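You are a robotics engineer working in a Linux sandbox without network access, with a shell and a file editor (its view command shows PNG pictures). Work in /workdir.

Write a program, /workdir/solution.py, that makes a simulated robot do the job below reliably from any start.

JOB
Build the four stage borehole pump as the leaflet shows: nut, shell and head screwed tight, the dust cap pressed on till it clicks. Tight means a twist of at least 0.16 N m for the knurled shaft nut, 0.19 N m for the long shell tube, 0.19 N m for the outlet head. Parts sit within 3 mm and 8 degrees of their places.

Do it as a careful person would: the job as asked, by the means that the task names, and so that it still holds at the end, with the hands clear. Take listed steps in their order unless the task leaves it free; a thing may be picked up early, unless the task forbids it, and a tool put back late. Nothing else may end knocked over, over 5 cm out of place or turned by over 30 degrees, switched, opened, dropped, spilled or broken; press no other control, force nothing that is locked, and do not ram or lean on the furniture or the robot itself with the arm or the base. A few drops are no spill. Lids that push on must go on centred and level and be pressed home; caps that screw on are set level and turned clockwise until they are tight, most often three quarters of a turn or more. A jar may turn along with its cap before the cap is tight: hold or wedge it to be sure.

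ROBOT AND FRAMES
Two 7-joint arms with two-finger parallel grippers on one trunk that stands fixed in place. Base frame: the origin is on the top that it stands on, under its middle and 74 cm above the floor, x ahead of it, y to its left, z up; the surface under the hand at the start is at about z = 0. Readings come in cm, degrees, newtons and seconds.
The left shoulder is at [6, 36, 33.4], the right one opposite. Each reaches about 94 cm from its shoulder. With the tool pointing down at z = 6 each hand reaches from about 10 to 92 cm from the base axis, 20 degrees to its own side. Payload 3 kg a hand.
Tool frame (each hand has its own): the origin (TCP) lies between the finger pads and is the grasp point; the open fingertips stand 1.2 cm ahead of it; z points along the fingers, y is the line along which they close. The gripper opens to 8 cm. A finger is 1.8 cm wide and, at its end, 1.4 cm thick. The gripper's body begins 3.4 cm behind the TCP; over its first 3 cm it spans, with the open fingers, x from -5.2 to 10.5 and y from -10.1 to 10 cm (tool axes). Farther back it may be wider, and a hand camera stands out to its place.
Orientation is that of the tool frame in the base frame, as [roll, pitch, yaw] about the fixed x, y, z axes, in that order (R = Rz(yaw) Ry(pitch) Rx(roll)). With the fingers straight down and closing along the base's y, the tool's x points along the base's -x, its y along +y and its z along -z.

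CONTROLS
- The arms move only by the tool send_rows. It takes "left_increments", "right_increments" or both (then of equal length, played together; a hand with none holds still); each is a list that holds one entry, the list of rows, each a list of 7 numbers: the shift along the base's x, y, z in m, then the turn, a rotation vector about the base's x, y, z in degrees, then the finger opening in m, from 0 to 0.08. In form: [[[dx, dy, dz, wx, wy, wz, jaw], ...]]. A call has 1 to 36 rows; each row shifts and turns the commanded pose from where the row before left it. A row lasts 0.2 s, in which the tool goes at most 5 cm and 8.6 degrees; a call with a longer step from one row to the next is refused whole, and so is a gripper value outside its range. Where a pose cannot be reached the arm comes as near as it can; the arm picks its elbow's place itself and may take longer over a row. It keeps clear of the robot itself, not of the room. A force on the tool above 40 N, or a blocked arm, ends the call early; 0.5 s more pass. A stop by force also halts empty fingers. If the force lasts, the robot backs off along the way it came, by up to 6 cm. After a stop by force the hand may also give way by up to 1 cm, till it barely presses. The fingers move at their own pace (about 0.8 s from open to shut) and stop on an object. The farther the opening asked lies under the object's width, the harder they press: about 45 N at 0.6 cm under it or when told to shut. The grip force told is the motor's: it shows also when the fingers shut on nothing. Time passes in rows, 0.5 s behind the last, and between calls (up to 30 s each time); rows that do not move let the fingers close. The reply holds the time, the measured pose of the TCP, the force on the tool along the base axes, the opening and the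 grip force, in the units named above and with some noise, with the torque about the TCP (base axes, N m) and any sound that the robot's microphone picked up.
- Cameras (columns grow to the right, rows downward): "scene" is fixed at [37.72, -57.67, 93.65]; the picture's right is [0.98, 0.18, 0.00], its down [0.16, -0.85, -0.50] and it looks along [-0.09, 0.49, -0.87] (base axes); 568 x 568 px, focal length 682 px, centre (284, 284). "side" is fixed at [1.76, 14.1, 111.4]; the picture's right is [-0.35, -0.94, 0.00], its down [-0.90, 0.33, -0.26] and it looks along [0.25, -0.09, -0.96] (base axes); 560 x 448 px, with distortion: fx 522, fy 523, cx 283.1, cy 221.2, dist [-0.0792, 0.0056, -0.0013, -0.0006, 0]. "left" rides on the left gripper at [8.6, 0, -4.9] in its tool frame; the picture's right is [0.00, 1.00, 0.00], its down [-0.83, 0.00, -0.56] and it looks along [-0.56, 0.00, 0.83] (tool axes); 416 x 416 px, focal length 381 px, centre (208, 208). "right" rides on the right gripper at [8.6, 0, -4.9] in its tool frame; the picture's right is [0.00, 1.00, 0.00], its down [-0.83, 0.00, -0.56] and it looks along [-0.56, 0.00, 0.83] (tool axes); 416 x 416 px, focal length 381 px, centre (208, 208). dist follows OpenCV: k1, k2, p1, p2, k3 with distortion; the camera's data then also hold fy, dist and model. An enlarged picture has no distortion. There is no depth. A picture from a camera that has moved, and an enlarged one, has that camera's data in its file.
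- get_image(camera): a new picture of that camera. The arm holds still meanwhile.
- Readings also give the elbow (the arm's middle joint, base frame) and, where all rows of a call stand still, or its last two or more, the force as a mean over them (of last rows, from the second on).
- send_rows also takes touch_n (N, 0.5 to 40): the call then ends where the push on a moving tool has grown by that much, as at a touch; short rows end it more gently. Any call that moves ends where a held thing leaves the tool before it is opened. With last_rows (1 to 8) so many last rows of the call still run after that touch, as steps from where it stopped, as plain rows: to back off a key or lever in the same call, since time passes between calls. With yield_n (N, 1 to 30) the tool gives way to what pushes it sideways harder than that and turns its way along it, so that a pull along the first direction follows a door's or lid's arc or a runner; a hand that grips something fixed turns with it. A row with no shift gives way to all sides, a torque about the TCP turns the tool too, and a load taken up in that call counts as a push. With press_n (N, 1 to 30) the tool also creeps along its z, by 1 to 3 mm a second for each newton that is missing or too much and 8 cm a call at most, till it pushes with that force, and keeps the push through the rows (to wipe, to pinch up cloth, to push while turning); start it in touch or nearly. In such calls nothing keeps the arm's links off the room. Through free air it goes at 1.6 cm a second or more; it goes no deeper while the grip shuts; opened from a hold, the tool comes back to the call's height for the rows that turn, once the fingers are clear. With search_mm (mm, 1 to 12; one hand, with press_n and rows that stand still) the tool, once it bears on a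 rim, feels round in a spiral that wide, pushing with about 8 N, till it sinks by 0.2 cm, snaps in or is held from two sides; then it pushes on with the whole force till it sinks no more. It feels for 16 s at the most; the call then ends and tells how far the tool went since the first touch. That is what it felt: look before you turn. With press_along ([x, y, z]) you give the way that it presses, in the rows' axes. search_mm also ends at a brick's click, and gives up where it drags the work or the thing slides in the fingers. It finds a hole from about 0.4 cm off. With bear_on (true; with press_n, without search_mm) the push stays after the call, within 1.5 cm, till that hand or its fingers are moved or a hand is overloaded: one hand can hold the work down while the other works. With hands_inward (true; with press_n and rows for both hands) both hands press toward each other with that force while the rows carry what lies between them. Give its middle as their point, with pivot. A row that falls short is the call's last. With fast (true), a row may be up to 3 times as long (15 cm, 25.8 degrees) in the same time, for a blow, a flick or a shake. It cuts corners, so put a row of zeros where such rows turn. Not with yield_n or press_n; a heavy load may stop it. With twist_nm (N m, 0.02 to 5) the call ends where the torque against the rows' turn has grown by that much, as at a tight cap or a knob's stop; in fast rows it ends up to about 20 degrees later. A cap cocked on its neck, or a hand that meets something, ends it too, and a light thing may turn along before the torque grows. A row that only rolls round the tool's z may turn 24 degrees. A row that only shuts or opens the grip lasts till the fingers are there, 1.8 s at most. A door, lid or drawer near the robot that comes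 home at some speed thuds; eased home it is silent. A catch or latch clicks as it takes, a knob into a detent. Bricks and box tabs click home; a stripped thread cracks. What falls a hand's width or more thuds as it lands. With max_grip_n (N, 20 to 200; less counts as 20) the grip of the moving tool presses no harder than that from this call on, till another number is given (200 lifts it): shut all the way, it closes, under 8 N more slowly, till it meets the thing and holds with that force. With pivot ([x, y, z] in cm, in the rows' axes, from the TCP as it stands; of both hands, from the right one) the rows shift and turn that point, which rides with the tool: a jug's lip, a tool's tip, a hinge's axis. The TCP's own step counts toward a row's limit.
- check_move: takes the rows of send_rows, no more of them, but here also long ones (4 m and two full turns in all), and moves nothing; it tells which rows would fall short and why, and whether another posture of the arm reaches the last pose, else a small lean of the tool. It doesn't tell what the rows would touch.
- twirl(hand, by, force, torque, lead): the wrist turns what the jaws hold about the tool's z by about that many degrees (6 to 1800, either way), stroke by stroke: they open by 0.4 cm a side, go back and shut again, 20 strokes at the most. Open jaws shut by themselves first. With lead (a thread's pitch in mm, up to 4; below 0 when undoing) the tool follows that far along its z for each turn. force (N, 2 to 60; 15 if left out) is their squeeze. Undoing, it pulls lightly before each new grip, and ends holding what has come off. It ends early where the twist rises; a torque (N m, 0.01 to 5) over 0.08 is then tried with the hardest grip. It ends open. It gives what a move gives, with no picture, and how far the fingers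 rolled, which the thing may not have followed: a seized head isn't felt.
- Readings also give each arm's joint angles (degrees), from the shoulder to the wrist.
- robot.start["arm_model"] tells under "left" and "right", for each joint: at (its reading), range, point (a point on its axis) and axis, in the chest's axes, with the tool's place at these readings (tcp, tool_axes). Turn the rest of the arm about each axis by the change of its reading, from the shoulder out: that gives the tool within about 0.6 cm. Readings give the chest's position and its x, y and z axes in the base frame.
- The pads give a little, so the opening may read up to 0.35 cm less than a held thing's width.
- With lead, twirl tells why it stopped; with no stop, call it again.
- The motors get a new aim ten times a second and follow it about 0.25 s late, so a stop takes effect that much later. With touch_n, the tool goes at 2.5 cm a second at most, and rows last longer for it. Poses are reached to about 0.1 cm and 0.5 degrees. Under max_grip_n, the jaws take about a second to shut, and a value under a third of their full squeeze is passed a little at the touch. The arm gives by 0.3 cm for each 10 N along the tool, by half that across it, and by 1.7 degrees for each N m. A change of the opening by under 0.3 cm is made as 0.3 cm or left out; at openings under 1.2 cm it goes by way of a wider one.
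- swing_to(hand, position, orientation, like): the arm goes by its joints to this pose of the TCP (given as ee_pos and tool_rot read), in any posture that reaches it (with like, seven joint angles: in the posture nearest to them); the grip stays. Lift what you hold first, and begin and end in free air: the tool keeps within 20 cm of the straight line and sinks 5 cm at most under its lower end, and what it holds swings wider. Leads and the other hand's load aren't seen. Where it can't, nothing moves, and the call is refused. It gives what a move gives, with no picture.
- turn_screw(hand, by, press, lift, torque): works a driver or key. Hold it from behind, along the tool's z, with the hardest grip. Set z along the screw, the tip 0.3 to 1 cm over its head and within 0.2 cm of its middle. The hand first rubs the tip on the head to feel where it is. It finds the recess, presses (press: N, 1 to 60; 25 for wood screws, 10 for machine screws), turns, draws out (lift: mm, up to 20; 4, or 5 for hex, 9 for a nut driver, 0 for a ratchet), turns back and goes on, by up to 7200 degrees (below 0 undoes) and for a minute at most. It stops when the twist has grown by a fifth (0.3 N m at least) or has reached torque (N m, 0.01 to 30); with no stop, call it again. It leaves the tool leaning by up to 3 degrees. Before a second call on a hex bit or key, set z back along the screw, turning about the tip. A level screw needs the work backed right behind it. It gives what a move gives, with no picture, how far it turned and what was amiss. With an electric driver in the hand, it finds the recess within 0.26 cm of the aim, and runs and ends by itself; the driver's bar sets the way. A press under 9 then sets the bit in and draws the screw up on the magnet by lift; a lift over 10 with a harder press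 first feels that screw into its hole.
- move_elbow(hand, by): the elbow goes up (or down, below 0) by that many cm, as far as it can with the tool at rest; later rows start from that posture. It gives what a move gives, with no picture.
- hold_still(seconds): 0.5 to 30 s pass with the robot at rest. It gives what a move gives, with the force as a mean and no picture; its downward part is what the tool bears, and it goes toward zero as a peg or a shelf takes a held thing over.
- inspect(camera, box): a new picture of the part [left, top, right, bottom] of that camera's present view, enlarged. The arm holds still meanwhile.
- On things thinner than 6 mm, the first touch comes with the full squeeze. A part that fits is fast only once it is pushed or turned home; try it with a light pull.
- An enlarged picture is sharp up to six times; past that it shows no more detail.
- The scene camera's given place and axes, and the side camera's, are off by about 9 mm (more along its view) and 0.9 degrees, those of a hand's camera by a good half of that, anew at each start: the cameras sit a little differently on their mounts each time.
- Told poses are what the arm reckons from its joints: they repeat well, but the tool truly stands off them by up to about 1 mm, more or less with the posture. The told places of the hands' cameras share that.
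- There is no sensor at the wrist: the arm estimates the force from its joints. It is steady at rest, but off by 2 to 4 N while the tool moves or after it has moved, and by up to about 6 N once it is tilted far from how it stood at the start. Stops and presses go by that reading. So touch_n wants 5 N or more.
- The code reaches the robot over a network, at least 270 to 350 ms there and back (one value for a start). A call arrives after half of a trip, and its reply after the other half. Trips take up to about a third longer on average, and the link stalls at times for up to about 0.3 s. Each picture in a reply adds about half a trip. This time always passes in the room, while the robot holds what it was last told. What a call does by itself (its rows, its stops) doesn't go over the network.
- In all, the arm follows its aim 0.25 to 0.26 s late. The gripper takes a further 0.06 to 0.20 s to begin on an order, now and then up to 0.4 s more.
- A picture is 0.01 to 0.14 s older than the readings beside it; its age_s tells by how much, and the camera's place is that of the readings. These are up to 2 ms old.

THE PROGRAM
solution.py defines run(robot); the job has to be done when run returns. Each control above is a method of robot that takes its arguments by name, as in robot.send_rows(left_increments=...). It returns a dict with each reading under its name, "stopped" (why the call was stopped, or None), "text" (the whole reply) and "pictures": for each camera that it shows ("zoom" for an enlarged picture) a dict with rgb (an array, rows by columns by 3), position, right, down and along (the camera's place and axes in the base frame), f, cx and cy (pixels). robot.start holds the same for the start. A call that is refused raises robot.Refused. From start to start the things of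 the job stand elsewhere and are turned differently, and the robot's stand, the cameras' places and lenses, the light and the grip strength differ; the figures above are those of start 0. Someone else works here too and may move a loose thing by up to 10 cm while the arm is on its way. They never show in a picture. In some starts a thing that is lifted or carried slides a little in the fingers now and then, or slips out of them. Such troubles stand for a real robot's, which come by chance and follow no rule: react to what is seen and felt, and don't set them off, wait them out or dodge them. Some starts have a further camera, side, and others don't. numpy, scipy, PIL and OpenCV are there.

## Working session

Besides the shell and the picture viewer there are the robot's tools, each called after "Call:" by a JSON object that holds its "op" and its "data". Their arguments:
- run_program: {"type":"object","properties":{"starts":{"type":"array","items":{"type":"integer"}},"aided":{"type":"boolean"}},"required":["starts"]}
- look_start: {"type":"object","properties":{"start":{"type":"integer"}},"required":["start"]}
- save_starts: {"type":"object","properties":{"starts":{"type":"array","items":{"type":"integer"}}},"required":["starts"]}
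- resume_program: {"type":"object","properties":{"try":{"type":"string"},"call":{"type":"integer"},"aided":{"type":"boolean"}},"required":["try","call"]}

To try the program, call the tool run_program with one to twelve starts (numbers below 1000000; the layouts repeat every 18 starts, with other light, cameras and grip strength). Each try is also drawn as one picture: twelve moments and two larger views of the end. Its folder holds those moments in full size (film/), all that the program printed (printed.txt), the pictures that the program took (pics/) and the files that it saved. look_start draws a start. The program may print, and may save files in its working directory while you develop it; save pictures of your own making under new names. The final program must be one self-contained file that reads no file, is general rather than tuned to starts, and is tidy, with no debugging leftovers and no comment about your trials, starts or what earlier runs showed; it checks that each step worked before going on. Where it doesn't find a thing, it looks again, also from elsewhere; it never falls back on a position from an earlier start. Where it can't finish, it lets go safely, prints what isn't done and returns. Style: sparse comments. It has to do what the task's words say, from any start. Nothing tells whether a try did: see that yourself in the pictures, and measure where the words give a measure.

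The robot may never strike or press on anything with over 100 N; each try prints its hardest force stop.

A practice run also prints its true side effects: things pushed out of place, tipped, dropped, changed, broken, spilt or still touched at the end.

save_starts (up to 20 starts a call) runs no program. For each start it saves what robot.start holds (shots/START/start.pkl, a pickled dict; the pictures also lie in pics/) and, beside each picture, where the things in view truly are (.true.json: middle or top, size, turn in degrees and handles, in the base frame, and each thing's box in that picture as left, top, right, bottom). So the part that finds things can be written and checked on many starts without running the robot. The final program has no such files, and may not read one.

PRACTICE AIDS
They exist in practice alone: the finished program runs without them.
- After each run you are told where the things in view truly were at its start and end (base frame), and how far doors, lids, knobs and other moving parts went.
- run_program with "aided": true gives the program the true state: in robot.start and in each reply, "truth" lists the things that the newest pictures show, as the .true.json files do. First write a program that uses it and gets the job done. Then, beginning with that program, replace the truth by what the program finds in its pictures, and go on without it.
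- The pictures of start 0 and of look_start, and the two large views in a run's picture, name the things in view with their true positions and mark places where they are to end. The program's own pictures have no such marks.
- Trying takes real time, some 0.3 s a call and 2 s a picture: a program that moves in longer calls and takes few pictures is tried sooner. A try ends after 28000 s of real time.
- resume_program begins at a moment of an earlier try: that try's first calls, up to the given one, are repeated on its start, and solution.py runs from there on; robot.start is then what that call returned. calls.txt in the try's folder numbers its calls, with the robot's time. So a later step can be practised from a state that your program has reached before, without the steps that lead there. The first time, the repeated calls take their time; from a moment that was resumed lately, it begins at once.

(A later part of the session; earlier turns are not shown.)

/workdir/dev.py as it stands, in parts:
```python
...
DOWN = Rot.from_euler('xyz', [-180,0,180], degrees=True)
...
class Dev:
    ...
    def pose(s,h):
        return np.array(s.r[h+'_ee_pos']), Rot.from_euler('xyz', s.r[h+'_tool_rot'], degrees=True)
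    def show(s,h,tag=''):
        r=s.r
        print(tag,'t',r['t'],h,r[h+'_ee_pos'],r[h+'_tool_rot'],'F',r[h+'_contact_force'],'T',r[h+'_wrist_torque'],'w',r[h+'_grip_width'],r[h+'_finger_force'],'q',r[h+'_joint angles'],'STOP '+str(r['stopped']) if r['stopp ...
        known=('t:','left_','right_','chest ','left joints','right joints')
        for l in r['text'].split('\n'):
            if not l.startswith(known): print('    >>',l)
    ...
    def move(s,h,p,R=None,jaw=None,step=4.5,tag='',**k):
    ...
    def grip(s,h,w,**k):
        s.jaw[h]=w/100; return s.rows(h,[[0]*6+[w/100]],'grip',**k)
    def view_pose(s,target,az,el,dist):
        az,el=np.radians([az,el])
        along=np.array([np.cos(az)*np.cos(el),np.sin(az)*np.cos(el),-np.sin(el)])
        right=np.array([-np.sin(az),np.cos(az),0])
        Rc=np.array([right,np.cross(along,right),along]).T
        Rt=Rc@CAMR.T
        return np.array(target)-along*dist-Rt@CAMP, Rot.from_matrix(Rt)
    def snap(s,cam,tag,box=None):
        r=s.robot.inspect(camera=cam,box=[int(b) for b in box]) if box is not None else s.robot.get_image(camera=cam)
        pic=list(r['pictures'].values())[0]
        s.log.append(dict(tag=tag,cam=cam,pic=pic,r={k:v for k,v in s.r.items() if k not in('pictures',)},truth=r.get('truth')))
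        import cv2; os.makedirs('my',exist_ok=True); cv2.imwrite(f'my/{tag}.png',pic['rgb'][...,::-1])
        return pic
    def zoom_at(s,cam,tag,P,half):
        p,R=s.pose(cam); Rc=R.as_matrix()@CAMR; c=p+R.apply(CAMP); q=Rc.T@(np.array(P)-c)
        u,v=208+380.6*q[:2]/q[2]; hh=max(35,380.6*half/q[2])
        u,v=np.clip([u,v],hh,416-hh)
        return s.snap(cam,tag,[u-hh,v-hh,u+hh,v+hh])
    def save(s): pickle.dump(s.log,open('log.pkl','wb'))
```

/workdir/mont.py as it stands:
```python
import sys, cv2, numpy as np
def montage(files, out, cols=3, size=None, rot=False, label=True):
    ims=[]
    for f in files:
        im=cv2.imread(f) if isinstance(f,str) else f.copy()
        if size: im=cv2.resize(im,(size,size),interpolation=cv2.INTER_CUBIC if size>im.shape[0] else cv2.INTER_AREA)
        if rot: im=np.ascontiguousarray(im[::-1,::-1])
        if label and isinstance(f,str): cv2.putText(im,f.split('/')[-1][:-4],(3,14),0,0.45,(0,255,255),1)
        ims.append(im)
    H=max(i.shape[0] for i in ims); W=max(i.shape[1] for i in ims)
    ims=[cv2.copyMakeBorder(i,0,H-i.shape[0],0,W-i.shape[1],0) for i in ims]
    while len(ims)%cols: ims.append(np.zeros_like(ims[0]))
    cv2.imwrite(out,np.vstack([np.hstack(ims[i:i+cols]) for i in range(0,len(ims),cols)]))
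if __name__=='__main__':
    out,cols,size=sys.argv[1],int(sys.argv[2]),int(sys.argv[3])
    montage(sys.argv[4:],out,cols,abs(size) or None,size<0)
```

```bash
cd /workdir; cat > kin.py <<'E'
import numpy as np
from scipy.spatial.transform import Rotation as Rot
def rodr(a,t):
    K=np.array([[0,-a[2],a[1]],[a[2],0,-a[0]],[-a[1],a[0],0]])
    return np.eye(3)+np.sin(t)*K+(1-np.cos(t))*K@K
class Kin:
    def __init__(s,start,h):
        m=start['arm_model'][h]; c=np.array(start['chest position'])
        s.at=np.array(m['at']); s.rng=np.array(m['range']); s.pt=np.array(m['point'])+c
        s.ax=np.array(m['axis']); s.ax/=np.linalg.norm(s.ax,axis=1)[:,None]
        s.tcp=np.array(m['tcp'])+c; s.R=Rot.from_matrix(np.array(m['tool_axes']).T).as_matrix()
    def fk(s,q):
        R=np.eye(3); t=np.zeros(3); P=[];A=[]
        for i in range(7):
            P.append(R@s.pt[i]+t); A.append(R@s.ax[i])
            Ri=rodr(s.ax[i],np.radians(q[i]-s.at[i]))
            t=t+R@(s.pt[i]-Ri@s.pt[i]); R=R@Ri
        return R@s.tcp+t, R@s.R, np.array(P), np.array(A)
E
python3 - <<'E'
import pickle,numpy as np,sys
sys.path.insert(0,'/workdir')
from kin import *
np.set_printoptions(precision=3,suppress=True,linewidth=170)
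st=pickle.load(open('/workdir/shots/0/start.pkl','rb'))
L=pickle.load(open('/workdir/runs/003_start0/log.pkl','rb'))
for l in L:
    h=l['cam'];d=l['r'];p=l['pic']
    if '_mid' in l['tag']: continue
    R=Rot.from_euler('xyz',d[h+'_tool_rot'],degrees=True).as_matrix()
    k=Kin(st,h); t,Rk,_,_=k.fk(d[h+'_joint angles'])
    print(l['tag'].ljust(10),h[0],R.T@(p['position']-d[h+'_ee_pos']),R.T@p['right'],R.T@p['along'], t-d[h+'_ee_pos'], Rot.from_matrix(Rk@R.T).as_rotvec(degrees=True))
for h in('left','right'):
    k=Kin(st,h); print(k.fk([0,0,0,90,0,90,0]))
E
```

```text
base0      l [ 8.54  -0.004 -4.95 ] [0.003 1.    0.003] [-0.56  -0.001  0.828] [-0.043 -0.06  -0.015] [ 0.058  0.06  -0.139]
base0_top  l [ 8.531  0.001 -4.949] [0.004 1.    0.004] [-0.56  -0.001  0.828] [-0.043 -0.06  -0.015] [ 0.058  0.06  -0.139]
base1      l [ 8.566 -0.019 -4.933] [0.    1.    0.001] [-0.562 -0.001  0.827] [-0.018 -0.023  0.017] [ 0.021 -0.005 -0.07 ]
base1_top  l [ 8.562 -0.028 -4.931] [0.    1.    0.001] [-0.562 -0.     0.827] [-0.018 -0.023  0.017] [ 0.021 -0.005 -0.07 ]
base2      l [ 8.587 -0.035 -4.917] [0.003 1.    0.   ] [-0.563  0.002  0.826] [-0.    -0.015 -0.013] [ 0.036 -0.015  0.012]
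base2_top  l [ 8.587 -0.035 -4.917] [0.003 1.    0.   ] [-0.563  0.002  0.826] [-0.    -0.015 -0.013] [ 0.036 -0.015  0.012]
base3      l [ 8.582 -0.046 -4.939] [ 0.005  1.    -0.003] [-0.563  0.005  0.827] [ 0.012 -0.028  0.031] [ 0.048 -0.031 -0.065]
base3_top  l [ 8.569 -0.066 -4.944] [ 0.006  1.    -0.003] [-0.563  0.006  0.827] [ 0.012 -0.028  0.031] [ 0.048 -0.031 -0.065]
sleeve80   l [ 8.614 -0.012 -4.932] [0.001 1.    0.001] [-0.564 -0.     0.826] [-0.059 -0.015 -0.013] [ 0.048  0.038 -0.068]
sleeve35   l [ 8.588 -0.046 -4.968] [0.001 1.    0.002] [-0.561 -0.001  0.828] [ 0.02  -0.049 -0.004] [-0.046 -0.028 -0.052]
bowl80     l [ 8.625 -0.007 -4.913] [0.001 1.    0.002] [-0.564 -0.001  0.826] [-0.008 -0.015  0.027] [ 0.024  0.025 -0.056]
bowl35     l [ 8.593 -0.04  -4.966] [0.002 1.    0.001] [-0.561  0.     0.828] [ 0.    -0.04   0.033] [-0.026  0.018  0.059]
diff80     l [ 8.59  -0.04  -4.946] [0.    1.    0.003] [-0.561 -0.002  0.828] [ 0.01  -0.025  0.021] [ 0.023  0.003 -0.041]
diff35     l [ 8.593 -0.028 -4.94 ] [0.002 1.    0.   ] [-0.561  0.001  0.828] [0.016 0.049 0.011] [ 0.139 -0.04   0.061]
cap80      l [ 8.622 -0.02  -4.927] [0.001 1.    0.001] [-0.563  0.     0.826] [ 0.011 -0.082  0.036] [ 0.033 -0.016 -0.072]
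cap35      l [ 8.599 -0.005 -4.917] [0.001 1.    0.   ] [-0.564  0.     0.826] [0.014 0.06  0.004] [ 0.118 -0.003  0.114]
tube80     l [ 8.622 -0.072 -4.896] [0.001 1.    0.001] [-0.564 -0.     0.826] [ 0.023 -0.1    0.007] [-0.073 -0.081 -0.005]
tube35     l [ 8.604  0.001 -4.967] [0.    1.    0.002] [-0.56  -0.001  0.828] [ 0.018 -0.05   0.03 ] [ 0.005  0.033 -0.089]
imp80      r [ 8.689  0.034 -4.81 ] [-0.001  1.    -0.001] [-0.564  0.     0.826] [-0.033 -0.054  0.012] [ 0.031 -0.021 -0.073]
imp35      r [ 8.662  0.05  -4.902] [-0.     1.     0.001] [-0.561 -0.001  0.828] [-0.042  0.012  0.014] [ 0.043  0.08  -0.044]
valve80    r [ 8.678  0.042 -4.88 ] [0.002 1.    0.001] [-0.562 -0.     0.827] [-0.056 -0.056 -0.005] [-0.049  0.04  -0.047]
valve35    r [ 8.688 -0.057 -4.866] [0.003 1.    0.004] [-0.561 -0.001  0.828] [-0.01  -0.007  0.014] [ 0.014 -0.065  0.002]
nut80      r [ 8.687  0.063 -4.851] [0.001 1.    0.001] [-0.563 -0.     0.826] [-0.036 -0.017  0.018] [ 0.053  0.03  -0.01 ]
nut35      r [ 8.673  0.032 -4.878] [0.002 1.    0.   ] [-0.564  0.001  0.826] [-0.027  0.039 -0.009] [-0.014  0.035 -0.009]
head80     r [ 8.669 -0.    -4.853] [ 0.001  1.    -0.001] [-0.563  0.001  0.826] [0.026 0.013 0.03 ] [ 0.02  -0.08  -0.102]
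head35     r [ 8.644 -0.002 -4.955] [0.003 1.    0.003] [-0.558 -0.     0.83 ] [-0.003  0.007  0.024] [-0.043 -0.026  0.091]
(array([61.441, 35.981, 52.567]), array([[-1.,  0., -0.],
       [ 0.,  1.,  0.],
       [ 0.,  0., -1.]]), array([[ 5.99 , 35.99 , 33.41 ],
       [ 5.99 , 35.99 , 33.41 ],
       [ 5.987, 35.99 , 65.017],
       [14.238, 35.988, 65.011],
       [52.639, 35.983, 73.264],
       [52.639, 35.983, 73.264],
       [61.437, 35.981, 62.567]]), array([[ 0.,  0., -1.],
       [ 0.,  1.,  0.],
       [ 0.,  0., -1.],
       [ 0.,  1.,  0.],
       [-1.,  0.,  0.],
       [ 0.,  1., -0.],
       [ 0., -0.,  1.]]))
(array([ 61.443, -36.006,  52.562]), array([[-1., -0., -0.],
       [-0.,  1., -0.],
       [ 0., -0., -1.]]), array([[  5.99 , -36.01 ,  33.41 ],
       [  5.99 , -36.01 ,  33.41 ],
       [  5.991, -36.006,  65.012],
       [ 14.243, -36.006,  65.017],
       [ 52.645, -36.012,  73.258],
       [ 52.645, -36.012,  73.258],
       [ 61.438, -36.006,  62.562]]), array([[ 0.,  0.,  1.],
       [-0.,  1.,  0.],
       [-0.,  0.,  1.],
       [-0.,  1., -0.],
       [ 1.,  0., -0.],
       [-0.,  1., -0.],
       [-0., -0., -1.]]))
```

```bash
cd /workdir; cat >> dev.py <<'E'
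    def swing(s,h,p,R,like=None,tag='swing'):
        k=dict(like=[float(x) for x in like]) if like is not None else {}
        try:
            s.r=s.robot.swing_to(hand=h,position=[float(x) for x in p],orientation=[float(x) for x in R.as_euler('xyz',degrees=True)],**k); s.show(h,tag)
        except s.robot.Refused as e: print('REFUSED',e)
    def still(s,h,t=0.5):
        s.r=s.robot.hold_still(seconds=t); s.show(h,'still')
def Rz(a): return Rot.from_euler('z',a,degrees=True)
def Ry(a): return Rot.from_euler('y',a,degrees=True)
def Rx(a): return Rot.from_euler('x',a,degrees=True)
E
cat > solution.py <<'E'
import sys; sys.path.insert(0,'/workdir')
from dev import *
def run(robot):
    d=Dev(robot)
    def rel(h,tag):
        pic=d.snap(h,tag); p,R=d.pose(h)
        print('   cam rel',R.inv().apply(pic['position']-p).round(3),R.inv().apply(pic['along']).round(4),R.inv().apply(pic['right']).round(4))
    d.swing('right',[45,-15,35],DOWN)
    rel('right','r0'); d.still('right'); rel('right','r1'); d.still('right',2); rel('right','r2')
    d.swing('left',*d.view_pose([43,-15,40],-90,0,36))
    d.still('left'); rel('left','hand_side')
    d.zoom_at('left','hand_side_z',[42,-15,40],9)
    d.zoom_at('left','hand_side_f',[45,-15,36],3.5)
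    d.move('right',[45,-15,35],Rz(90)*DOWN); d.still('right')
    d.snap('left','hand_front')
    d.zoom_at('left','hand_front_f',[45,-15,36],7)
    d.grip('right',3)
    d.zoom_at('left','hand_front_g',[45,-15,36],4)
    d.snap('right','own3')
    d.grip('right',0)
    d.snap('right','own0')
    d.grip('right',8)
    d.swing('right',[45,-45,45],DOWN)
    d.swing('left',*d.view_pose([10,-20,0],-140,65,65)); d.still('left'); rel('left','rbase')
    d.swing('left',*d.view_pose([6,-20,15],-140,25,55)); d.still('left'); rel('left','rbase2')
    d.swing('left',[45,45,45],DOWN)
    d.swing('right',*d.view_pose([10,20,0],140,65,65)); d.still('right'); rel('right','lbase')
    d.swing('right',*d.view_pose([6,20,15],140,25,55)); d.still('right'); rel('right','lbase2')
    d.swing('right',[45,-45,45],DOWN)
    d.snap('scene','scene'); d.snap('side','side')
    d.save()
E
```

```text
(no output)
```

Call:
{"op": "run_program", "data": {"starts": [0]}}

```text
start 0: the program ran to its end; ended at 56 s after 38 calls; force stops 0; side effects: none; picture: runs/004_start0/film.png
truly, at the start (base frame, cm): strainer sleeve middle [25.7, 20.9, 1.4], turned -80.0 degrees; stage bowl middle [11.4, -8.1, 0.8], turned 74.0 degrees; stage impeller middle [47.3, -5.7, 0.9], turned 15.0 degrees; diffuser plate middle [19.4, 36.0, 0.5], turned 58.0 degrees; stage bowl middle [27.6, 3.3, 0.8], turned -58.0 degrees; stage impeller middle [37.9, -36.4, 0.9], turned -25.0 degrees; diffuser plate middle [36.2, 25.2, 0.5], turned 114.0 degrees; stage bowl middle [35.1, 14.2, 0.8], turned 64.0 degrees; stage impeller middle [27.2, -25.3, 0.9], turned 167.0 degrees; diffuser plate middle [3.7, -21.6, 0.5], turned -147.0 degrees; stage bowl middle [11.3, 6.8, 0.8], turned -146.0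 degrees; stage impeller middle [35.0, -4.5, 0.9], turned -165.0 degrees; diffuser plate middle [41.3, -17.5, 0.5], turned -23.0 degrees; top bearing middle [14.0, 19.0, 0.7], turned 58.0 degrees; check valve middle [32.7, -17.5, 2.1], turned -96.0 degrees; knurled shaft nut middle [40.8, -8.4, 0.6], turned -108.0 degrees
truly, at the end (base frame, cm): strainer sleeve middle [25.7, 20.9, 1.4], turned -80.0 degrees; stage bowl middle [11.4, -8.1, 0.8], turned 74.0 degrees; stage impeller middle [47.3, -5.7, 0.9], turned 15.0 degrees; diffuser plate middle [19.4, 36.0, 0.5], turned 58.0 degrees; stage bowl middle [27.6, 3.3, 0.8], turned -58.0 degrees; stage impeller middle [37.9, -36.4, 0.9], turned -25.0 degrees; diffuser plate middle [36.2, 25.2, 0.5], turned 114.0 degrees; stage bowl middle [35.1, 14.2, 0.8], turned 64.0 degrees; stage impeller middle [27.2, -25.3, 0.9], turned 167.0 degrees; diffuser plate middle [3.7, -21.6, 0.5], turned -147.0 degrees; stage bowl middle [11.3, 6.8, 0.8], turned -146.0 degrees; stage impeller middle [35.0, -4.5, 0.9], turned -165.0 degrees; diffuser plate middle [41.3, -17.5, 0.5], turned -23.0 degrees; top bearing middle [14.0, 19.0, 0.7], turned 58.0 degrees; check valve middle [32.7, -17.5, 2.1], turned -96.0 degrees; knurled shaft nut middle [40.8, -8.4, 0.6], turned -108.0 degrees
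2, 52.65] [180.0, -9.3, 39.9] F [-0.5, 2.2, -0.2] T [-0.21, 0.19, 0.0] w 8.0 0.1 q [67.1, -12.8, 2.5, 103.9, -8.2, 92.0, -70.6] 
    >> hardest press of base, trunk or arm so far: 54 N
    >> stops so far: 1
   cam rel [ 8.605  0.009 -4.924] [-0.5632  0.002   0.8263] [ 0.0016  1.     -0.0013]
swing t 36.6 left [36.64, 5.75, 38.49] [179.7, 30.9, 39.6] F [-2.6, 1.7, -0.3] T [-0.36, -0.14, 0.33] w 8.0 0.1 q [63.0, -20.4, -27.5, 132.0, 21.7, 74.4, -110.2] 
    >> hardest press of base, trunk or arm so far: 54 N
    >> stops so far: 1
still t 38.0 left [36.63, 5.71, 38.49] [179.8, 30.7, 39.7] F [-2.3, 1.7, 0.3] T [-0.36, -0.15, 0.28] w 8.0 0.1 q [63.0, -20.4, -27.4, 132.0, 21.6, 74.4, -110.0] 
    >> hardest press of base, trunk or arm so far: 54 N
    >> stops so far: 1
   cam rel [ 8.58   0.017 -4.897] [-0.5638  0.0009  0.8259] [-2.0e-04  1.0e+00 -1.3e-03]
swing t 42.2 left [44.99, 45.07, 44.96] [-179.8, 0.1, -179.9] F [0.0, 0.6, -0.4] T [-0.01, -0.08, 0.06] w 8.0 0.1 q [-27.0, -29.6, 11.1, 130.1, 5.7, 79.0, -18.3] 
    >> hardest press of base, trunk or arm so far: 54 N
    >> stops so far: 1
swing t 45.0 right [25.12, 7.32, 52.71] [180.0, -9.3, -40.0] F [0.9, -2.4, 0.0] T [0.27, 0.02, 0.35] w 7.94 0.1 q [48.4, -13.6, 18.5, 103.9, -4.6, 91.7, -73.6] 
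    >> hardest press of base, trunk or arm so far: 54 N
    >> stops so far: 1
still t 46.4 right [25.13, 7.3, 52.71] [180.0, -9.4, -39.9] F [1.2, -2.2, -0.4] T [0.15, 0.06, 0.37] w 7.94 0.1 q [48.4, -13.6, 18.6, 103.9, -4.7, 91.7, -73.7] 
    >> hardest press of base, trunk or arm so far: 54 N
    >> stops so far: 1
   cam rel [ 8.529  0.062 -4.913] [-0.5614  0.0015  0.8275] [ 1.200e-03  9.999e-01 -9.000e-04]
swing t 49.1 right [36.59, -5.75, 38.45] [-179.9, 31.0, -40.1] F [0.8, -0.6, -0.6] T [0.07, 0.19, 0.25] w 7.94 0.0 q [50.3, -18.7, -16.2, 131.8, 25.5, 76.0, -113.1] 
    >> hardest press of base, trunk or arm so far: 54 N
    >> stops so far: 1
still t 50.5 right [36.58, -5.72, 38.45] [180.0, 30.8, -40.1] F [0.8, -0.5, -0.4] T [0.04, 0.19, 0.26] w 7.94 0.1 q [50.3, -18.7, -16.1, 131.7, 25.4, 76.0, -112.9] 
    >> hardest press of base, trunk or arm so far: 54 N
    >> stops so far: 1
   cam rel [ 8.542  0.062 -4.871] [-0.5612  0.0017  0.8277] [ 3.0e-04  1.0e+00 -1.8e-03]
swing t 54.7 right [44.96, -45.0, 44.98] [179.8, 0.2, 179.8] F [1.3, 0.2, -0.4] T [0.22, 0.3, 0.27] w 7.94 0.1 q [-36.4, -30.9, 18.5, 130.0, 9.8, 79.6, -21.9] 
    >> hardest press of base, trunk or arm so far: 54 N
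    >> stops so far: 1
```

```bash
cd /workdir; head -32 runs/004_start0/printed.txt | cut -c1-250; D=runs/004_start0/my; python3 mont.py v/a.png 4 -420 $D/{hand_side,hand_side_z,hand_side_f,hand_front,hand_front_f,hand_front_g,own3,own0,rbase,rbase2,lbase,lbase2}.png
```

```text
swing t 1.3 right [44.99, -14.99, 35.05] [-179.9, 0.1, 179.9] F [0.1, -0.5, 0.6] T [0.23, -0.11, 0.16] w 8.0 0.0 q [24.5, -19.0, 3.6, 136.2, 1.2, 62.7, 27.4] 
   cam rel [ 8.621 -0.034 -4.895] [-0.5607  0.0015  0.8281] [ 2.7e-03  1.0e+00 -1.0e-04]
still t 3.4 right [45.03, -15.02, 35.06] [-180.0, 0.0, 180.0] F [0.2, -0.5, 0.5] T [0.29, -0.06, 0.17] w 8.0 0.2 q [24.4, -18.9, 3.6, 136.1, 1.3, 62.8, 27.2] 
   cam rel [ 8.67  0.01 -4.87] [-5.619e-01 -8.000e-04  8.272e-01] [0.0011 1.     0.0017]
still t 6.8 right [45.03, -15.02, 35.06] [-180.0, 0.0, 180.0] F [0.1, -0.6, 0.5] T [0.31, -0.08, 0.17] w 8.0 0.0 q [24.4, -18.9, 3.6, 136.1, 1.3, 62.8, 27.2] 
   cam rel [ 8.67  0.01 -4.87] [-5.619e-01 -8.000e-04  8.272e-01] [0.0011 1.     0.0017]
swing t 11.3 left [43.95, 13.15, 44.95] [-177.8, 52.4, 95.5] F [-2.4, 0.5, -2.4] T [-0.54, -0.08, 0.33] w 8.0 0.1 q [64.3, -43.5, -39.7, 146.1, 26.5, 43.9, -74.4] STOP stopped (left hand): the arm was blocked (forearm on something outside); the comma
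    >> the left forearm leant on something, up to 72 N
    >> hardest press of base, trunk or arm so far: 54 N
    >> stops so far: 1
    >> stopped (left hand): the arm was blocked (forearm on something outside); the commanded pose is now the measured one
still t 12.7 left [43.96, 13.15, 44.96] [-177.8, 52.4, 95.5] F [-2.4, 0.4, -2.3] T [-0.5, -0.09, 0.33] w 8.0 0.1 q [64.3, -43.5, -39.7, 146.1, 26.5, 43.9, -74.4] 
    >> hardest press of base, trunk or arm so far: 54 N
    >> stops so far: 1
   cam rel [ 8.55e+00 -5.00e-03 -4.91e+00] [-0.5642  0.0014  0.8256] [ 5.0e-04  1.0e+00 -1.5e-03]
 t 17.7 right [45.04, -15.0, 34.93] [179.9, -0.1, -89.7] F [0.5, -3.0, -1.0] T [0.45, 0.12, 0.4] w 8.0 0.2 q [35.6, -18.9, -6.8, 136.1, -2.5, 62.8, -60.0] 
    >> hardest press of base, trunk or arm so far: 54 N
    >> stops so far: 1
still t 19.1 right [45.04, -15.0, 34.93] [179.9, -0.1, -90.0] F [0.4, -3.0, -1.1] T [0.47, 0.07, 0.4] w 8.0 0.0 q [35.6, -18.9, -6.7, 136.1, -2.5, 62.8, -59.7] 
    >> hardest press of base, trunk or arm so far: 54 N
    >> stops so far: 1
grip t 22.1 right [45.04, -15.0, 34.92] [179.9, -0.1, -90.0] F [0.4, -3.1, -1.0] T [0.45, 0.11, 0.41] w 3.0 0.0 q [35.6, -18.9, -6.7, 136.1, -2.5, 62.8, -59.7] 
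    >> hardest press of base, trunk or arm so far: 54 N
    >> stops so far: 1
grip t 25.2 right [45.04, -15.0, 34.92] [179.9, -0.1, -90.0] F [0.5, -3.1, -1.0] T [0.47, 0.1, 0.41] w 0.0 35.0 q [35.5, -18.9, -6.7, 136.1, -2.5, 62.8, -59.7] 
    >> hardest press of base, trunk or arm so far: 54 N
    >> stops so far: 1
grip t 27.7 right [45.04, -15.0, 34.91] [179.9, -0.1, -90.0] F [0.3, -3.1, -1.0] T [0.47, 0.1, 0.42] w 7.94 0.1 q [35.5, -18.9, -6.7, 136.1, -2.5, 62.8, -59.7] 
    >> hardest press of base, trunk or arm so far: 54 N
    >> stops so far: 1
swing t 30.3 right [44.98, -45.01, 45.02] [-179.9, -0.1, 180.0] F [0.5, -0.8, -0.4] T [0.44, 0.19, 0.33] w 7.94 0.1 q [-11.0, -28.9, -1.6, 130.1, -0.9, 78.9, -12.2] 
    >> hardest press of base, trunk or arm so far: 54 N
```

View /workdir/v/a.png

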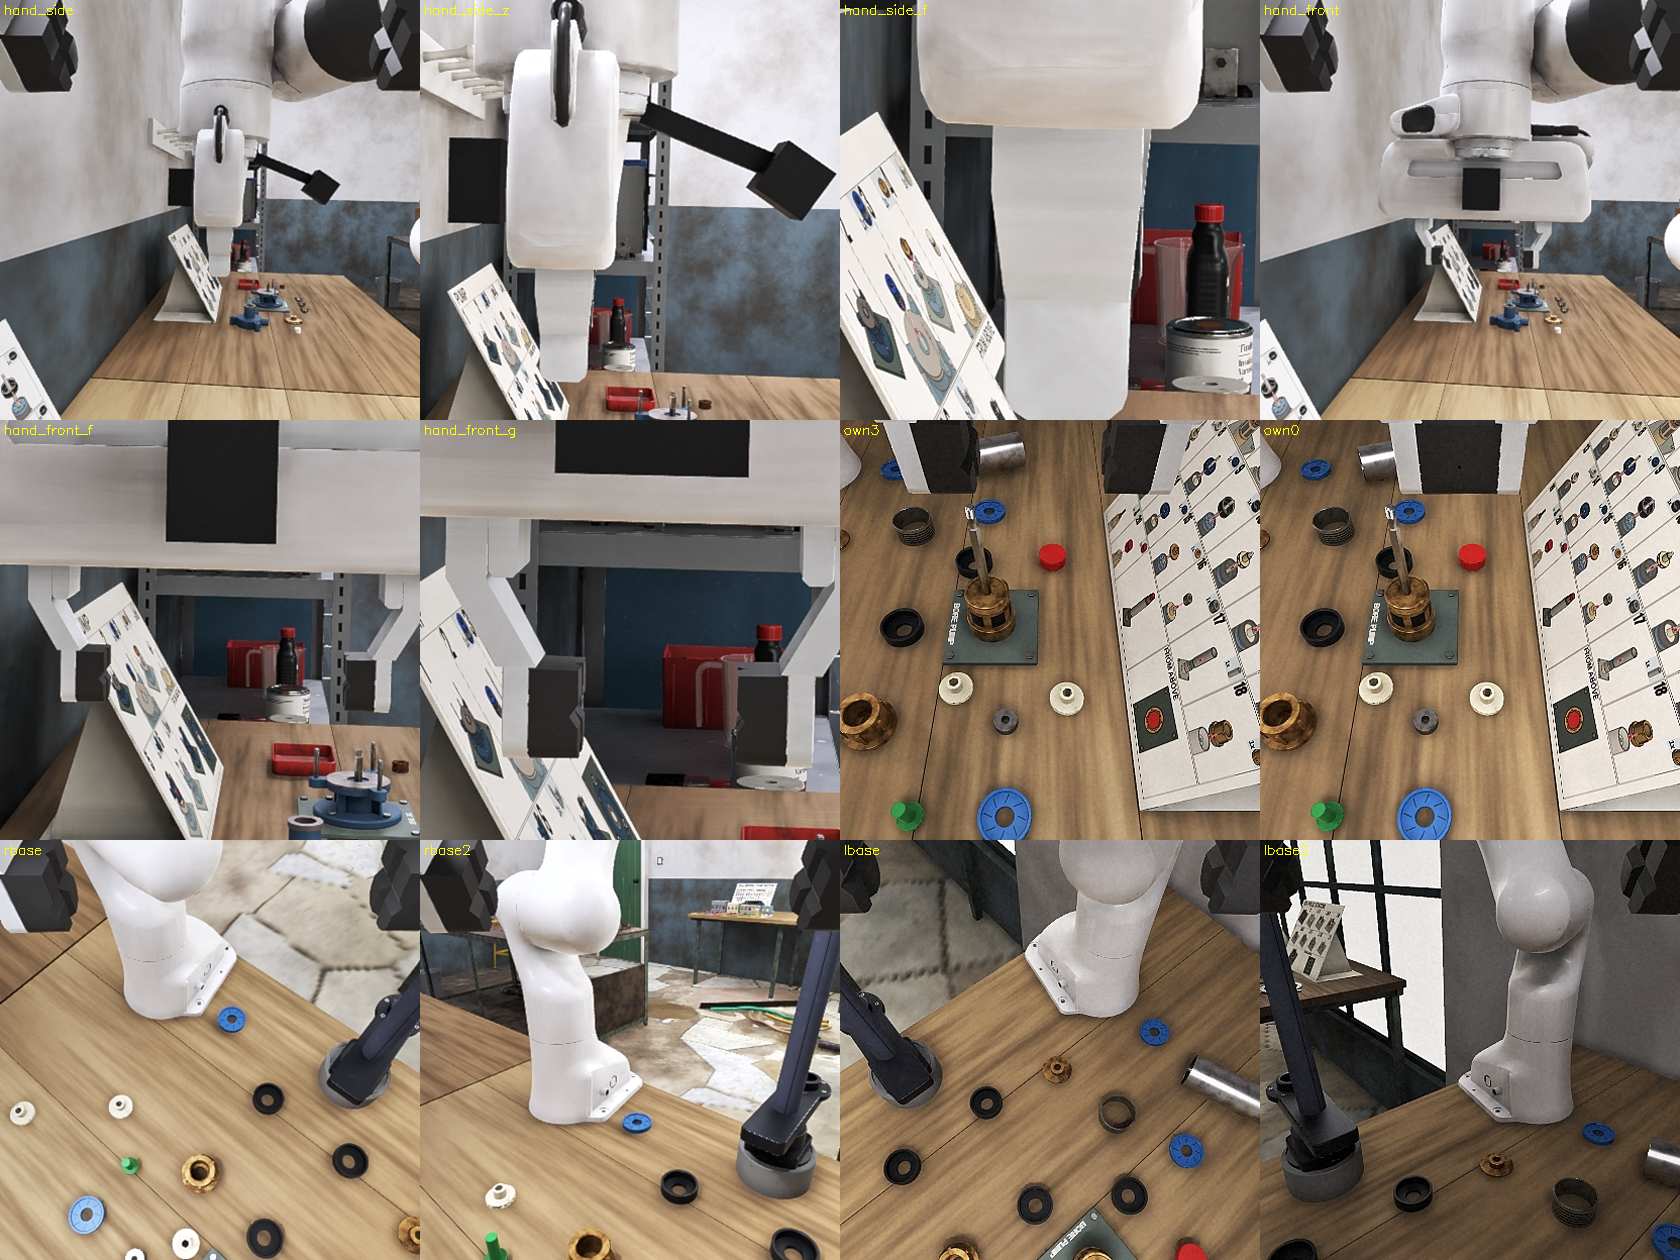

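```bash
cd /workdir; python3 - <<'E'
import pickle,numpy as np,sys,cv2
from kin import *
np.set_printoptions(precision=1,suppress=True,linewidth=170)
st=pickle.load(open('shots/0/start.pkl','rb'))
k=Kin(st,'left'); print(k.fk([64.3, -43.5, -39.7, 146.1, 26.5, 43.9, -74.4])[2])
def proj(p,P):
    d=P-p['position']; z=d@p['along']; x=d@p['right']/z; y=d@p['down']/z
    if 'dist' in p:
        k1,k2,p1,p2,k3=p['dist']; r=x*x+y*y; f=1+k1*r+k2*r*r+k3*r**3
        x,y=x*f+2*p1*x*y+p2*(r+2*x*x),y*f+p1*(r+2*y*y)+2*p2*x*y
    return p['cx']+p['f']*x,p['cy']+p.get('fy',p['f'])*y
ims=[]
S=3
for s in range(18):
    d=pickle.load(open(f'shots/{s}/start.pkl','rb'))
    X,Y=np.meshgrid(np.arange(95,-25,-1/S),np.arange(90,-50,-1/S),indexing='ij')
    p=d['pictures']['scene' if s not in(0,) else 'side']
    u,v=proj(p,np.stack([X,Y,0*X],-1))
    im=cv2.remap(p['rgb'][...,::-1].copy(),u.astype('f'),v.astype('f'),1)
    for x in range(0,95,20): cv2.line(im,(0,(95-x)*S),(1000,(95-x)*S),(0,255,255),1); cv2.putText(im,str(x),(0,(95-x)*S),0,.4,(0,255,255))
    for y in range(-40,90,20): cv2.line(im,((90-y)*S,0),((90-y)*S,1000),(0,255,255),1); cv2.putText(im,str(y),((90-y)*S,10),0,.4,(0,255,255))
    cv2.putText(im,str(s),(380,350),0,.7,(0,0,255),2)
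    ims.append(im)
from mont import montage
montage(ims,'v/a.png',5)
E
```

```text
[[ 6.  36.  33.4]
 [ 6.  36.  33.4]
 [-3.4 55.6 56.3]
 [ 3.3 53.7 60.7]
 [34.6 30.4 55.9]
 [34.6 30.4 55.9]
 [43.5 21.1 51.1]]
```

View /workdir/v/a.png

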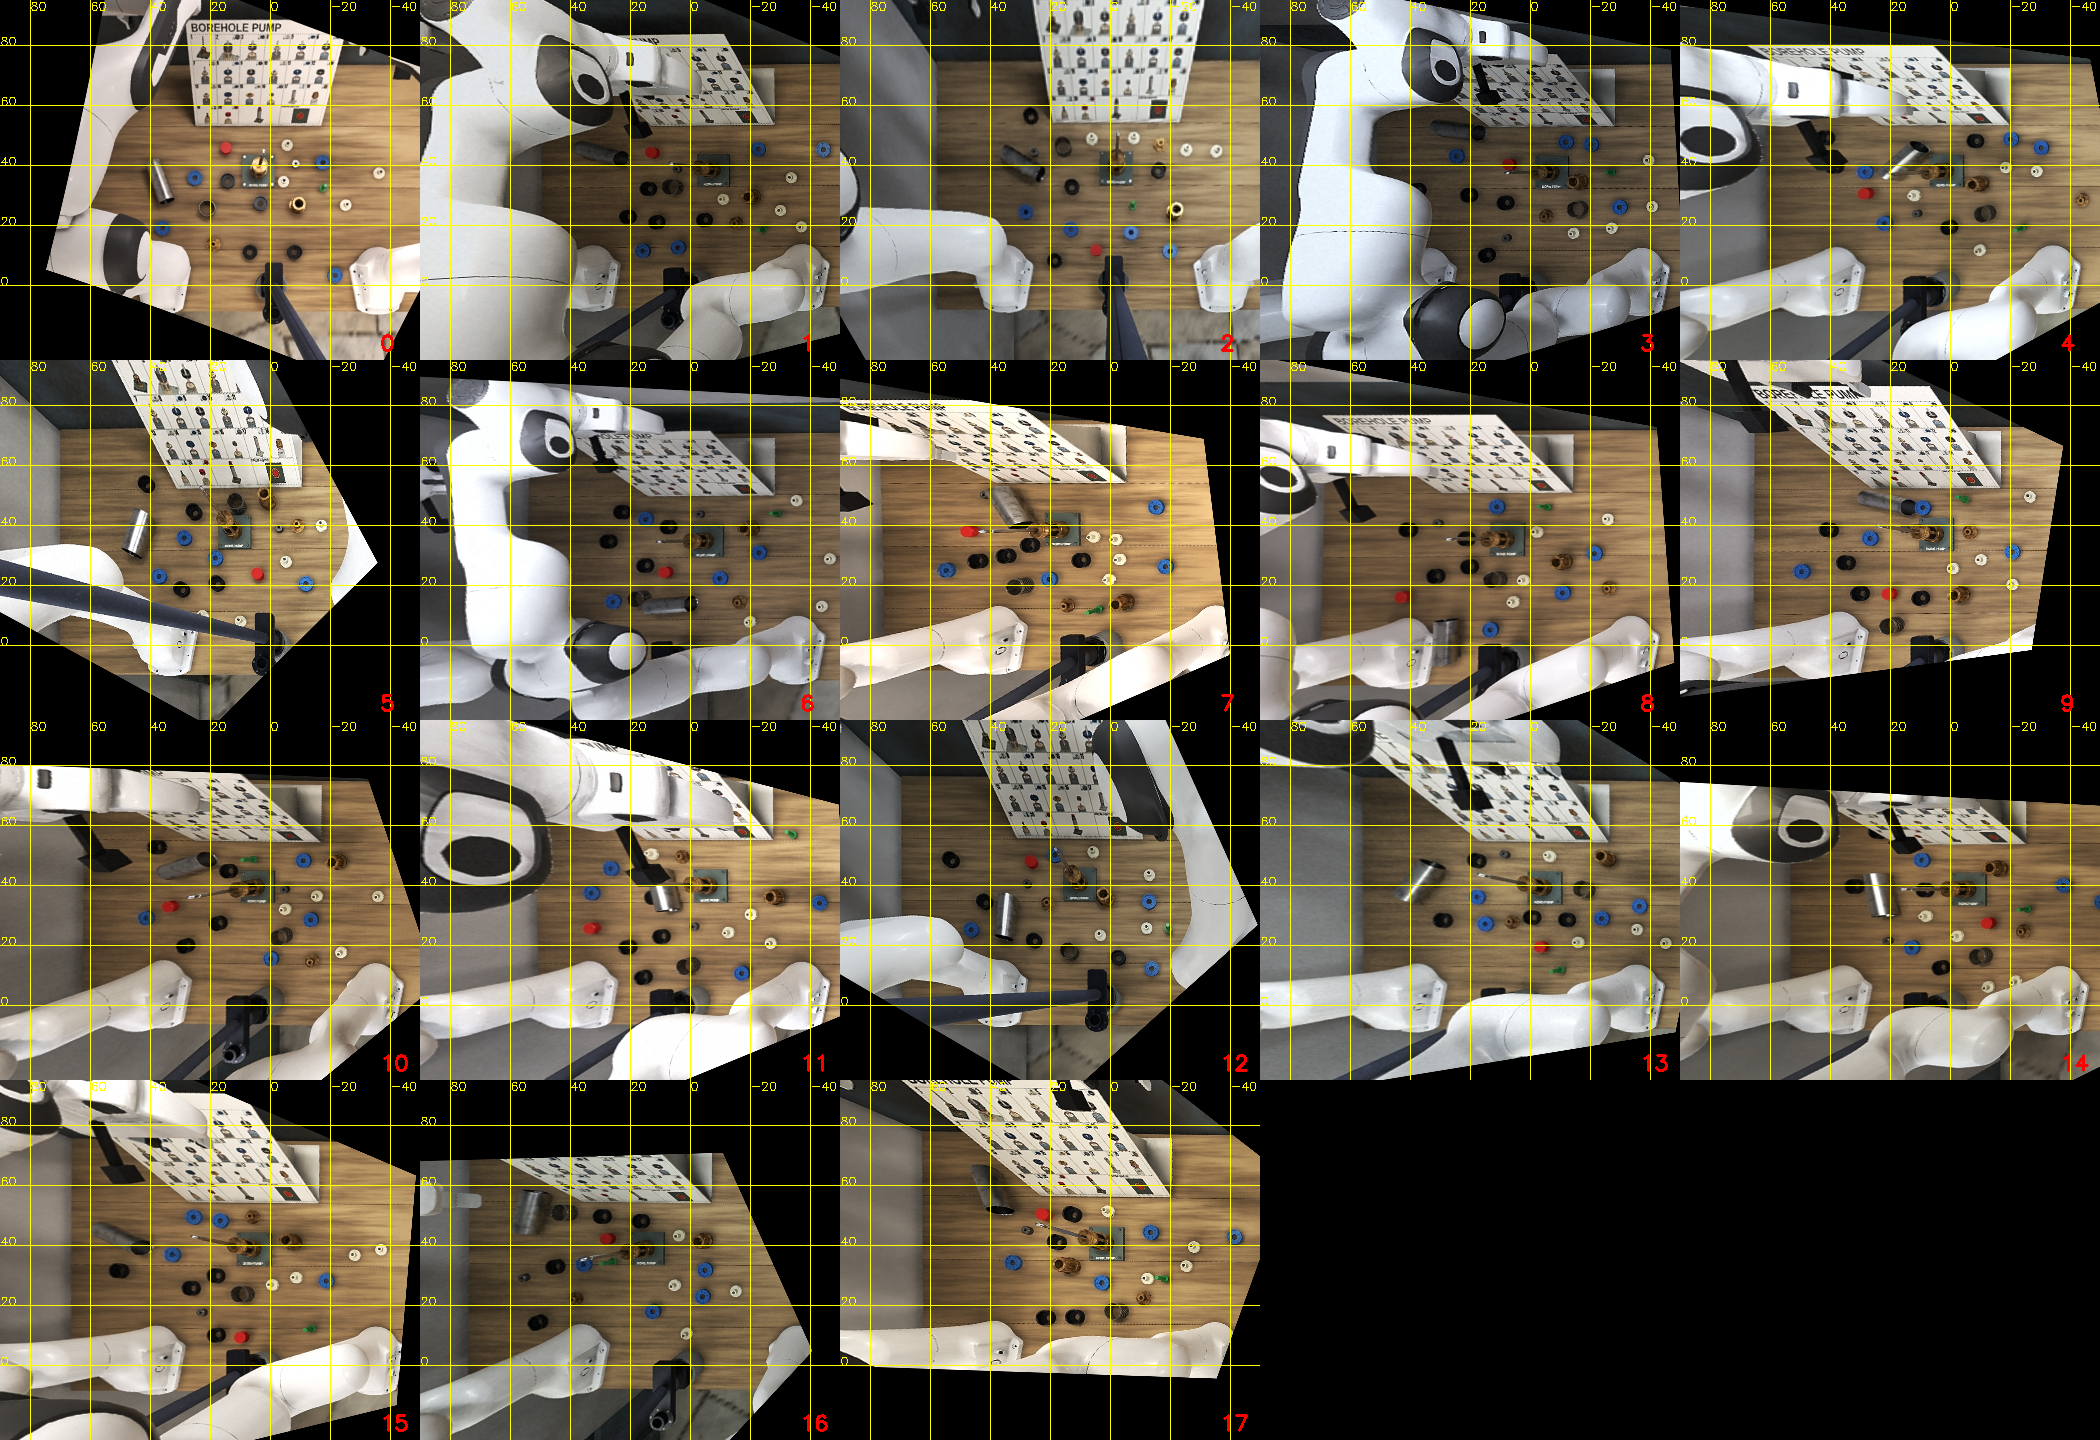

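```bash
cd /workdir; python3 - <<'E'
import pickle,numpy as np,sys,cv2
from scipy.spatial.transform import Rotation as Rot
L={l['tag']:l for l in pickle.load(open('runs/004_start0/log.pkl','rb'))}
def proj(p,P):
    d=P-p['position']; z=d@p['along']; return p['cx']+p['f']*(d@p['right'])/z,p['cy']+p['f']*(d@p['down'])/z
def plane(tag,o,a,b,ra,rb,S,step):
    A,B=np.meshgrid(np.arange(ra[0],ra[1],1/S),np.arange(rb[1],rb[0],-1/S))
    u,v=proj(L[tag]['pic'],np.array(o)+A[...,None]*np.array(a)+B[...,None]*np.array(b))
    im=cv2.remap(L[tag]['pic']['rgb'][...,::-1].copy(),u.astype('f'),v.astype('f'),2)
    ov=im.copy()
    for x in range(ra[0],ra[1],step): cv2.line(ov,(int((x-ra[0])*S),0),(int((x-ra[0])*S),2000),(0,255,255),1); cv2.putText(im,str(x),(int((x-ra[0])*S),12),0,.4,(0,0,255))
    for y in range(rb[0],rb[1],step): cv2.line(ov,(0,int((rb[1]-y)*S)),(2000,int((rb[1]-y)*S)),(0,255,255),1); cv2.putText(im,str(y),(0,int((rb[1]-y)*S)),0,.4,(0,0,255))
    return cv2.addWeighted(im,.7,ov,.3,0)
from mont import montage
montage([plane('hand_side_z',[45.03,-15,35.06],[-1,0,0],[0,0,1],(-8,14),(-4,18),28,2),
 plane('hand_front',[45.04,-15,34.93],[-1,0,0],[0,0,1],(-14,16),(-4,26),20,2),
 plane('hand_front_g',[45.04,-15,34.93],[-1,0,0],[0,0,1],(-5,5),(-4,6),60,1),
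 plane('rbase2',[0,0,0],[-1,0,0],[0,0,1],(-16,24),(-4,40),15,4),
 plane('lbase2',[0,0,0],[1,0,0],[0,0,1],(-24,16),(-4,40),15,4),
 plane('rbase',[0,0,0],[0,-1,0],[1,0,0],(-10,50),(-20,30),10,4)],'v/a.png',3)
E
```

```text
(no output)
```

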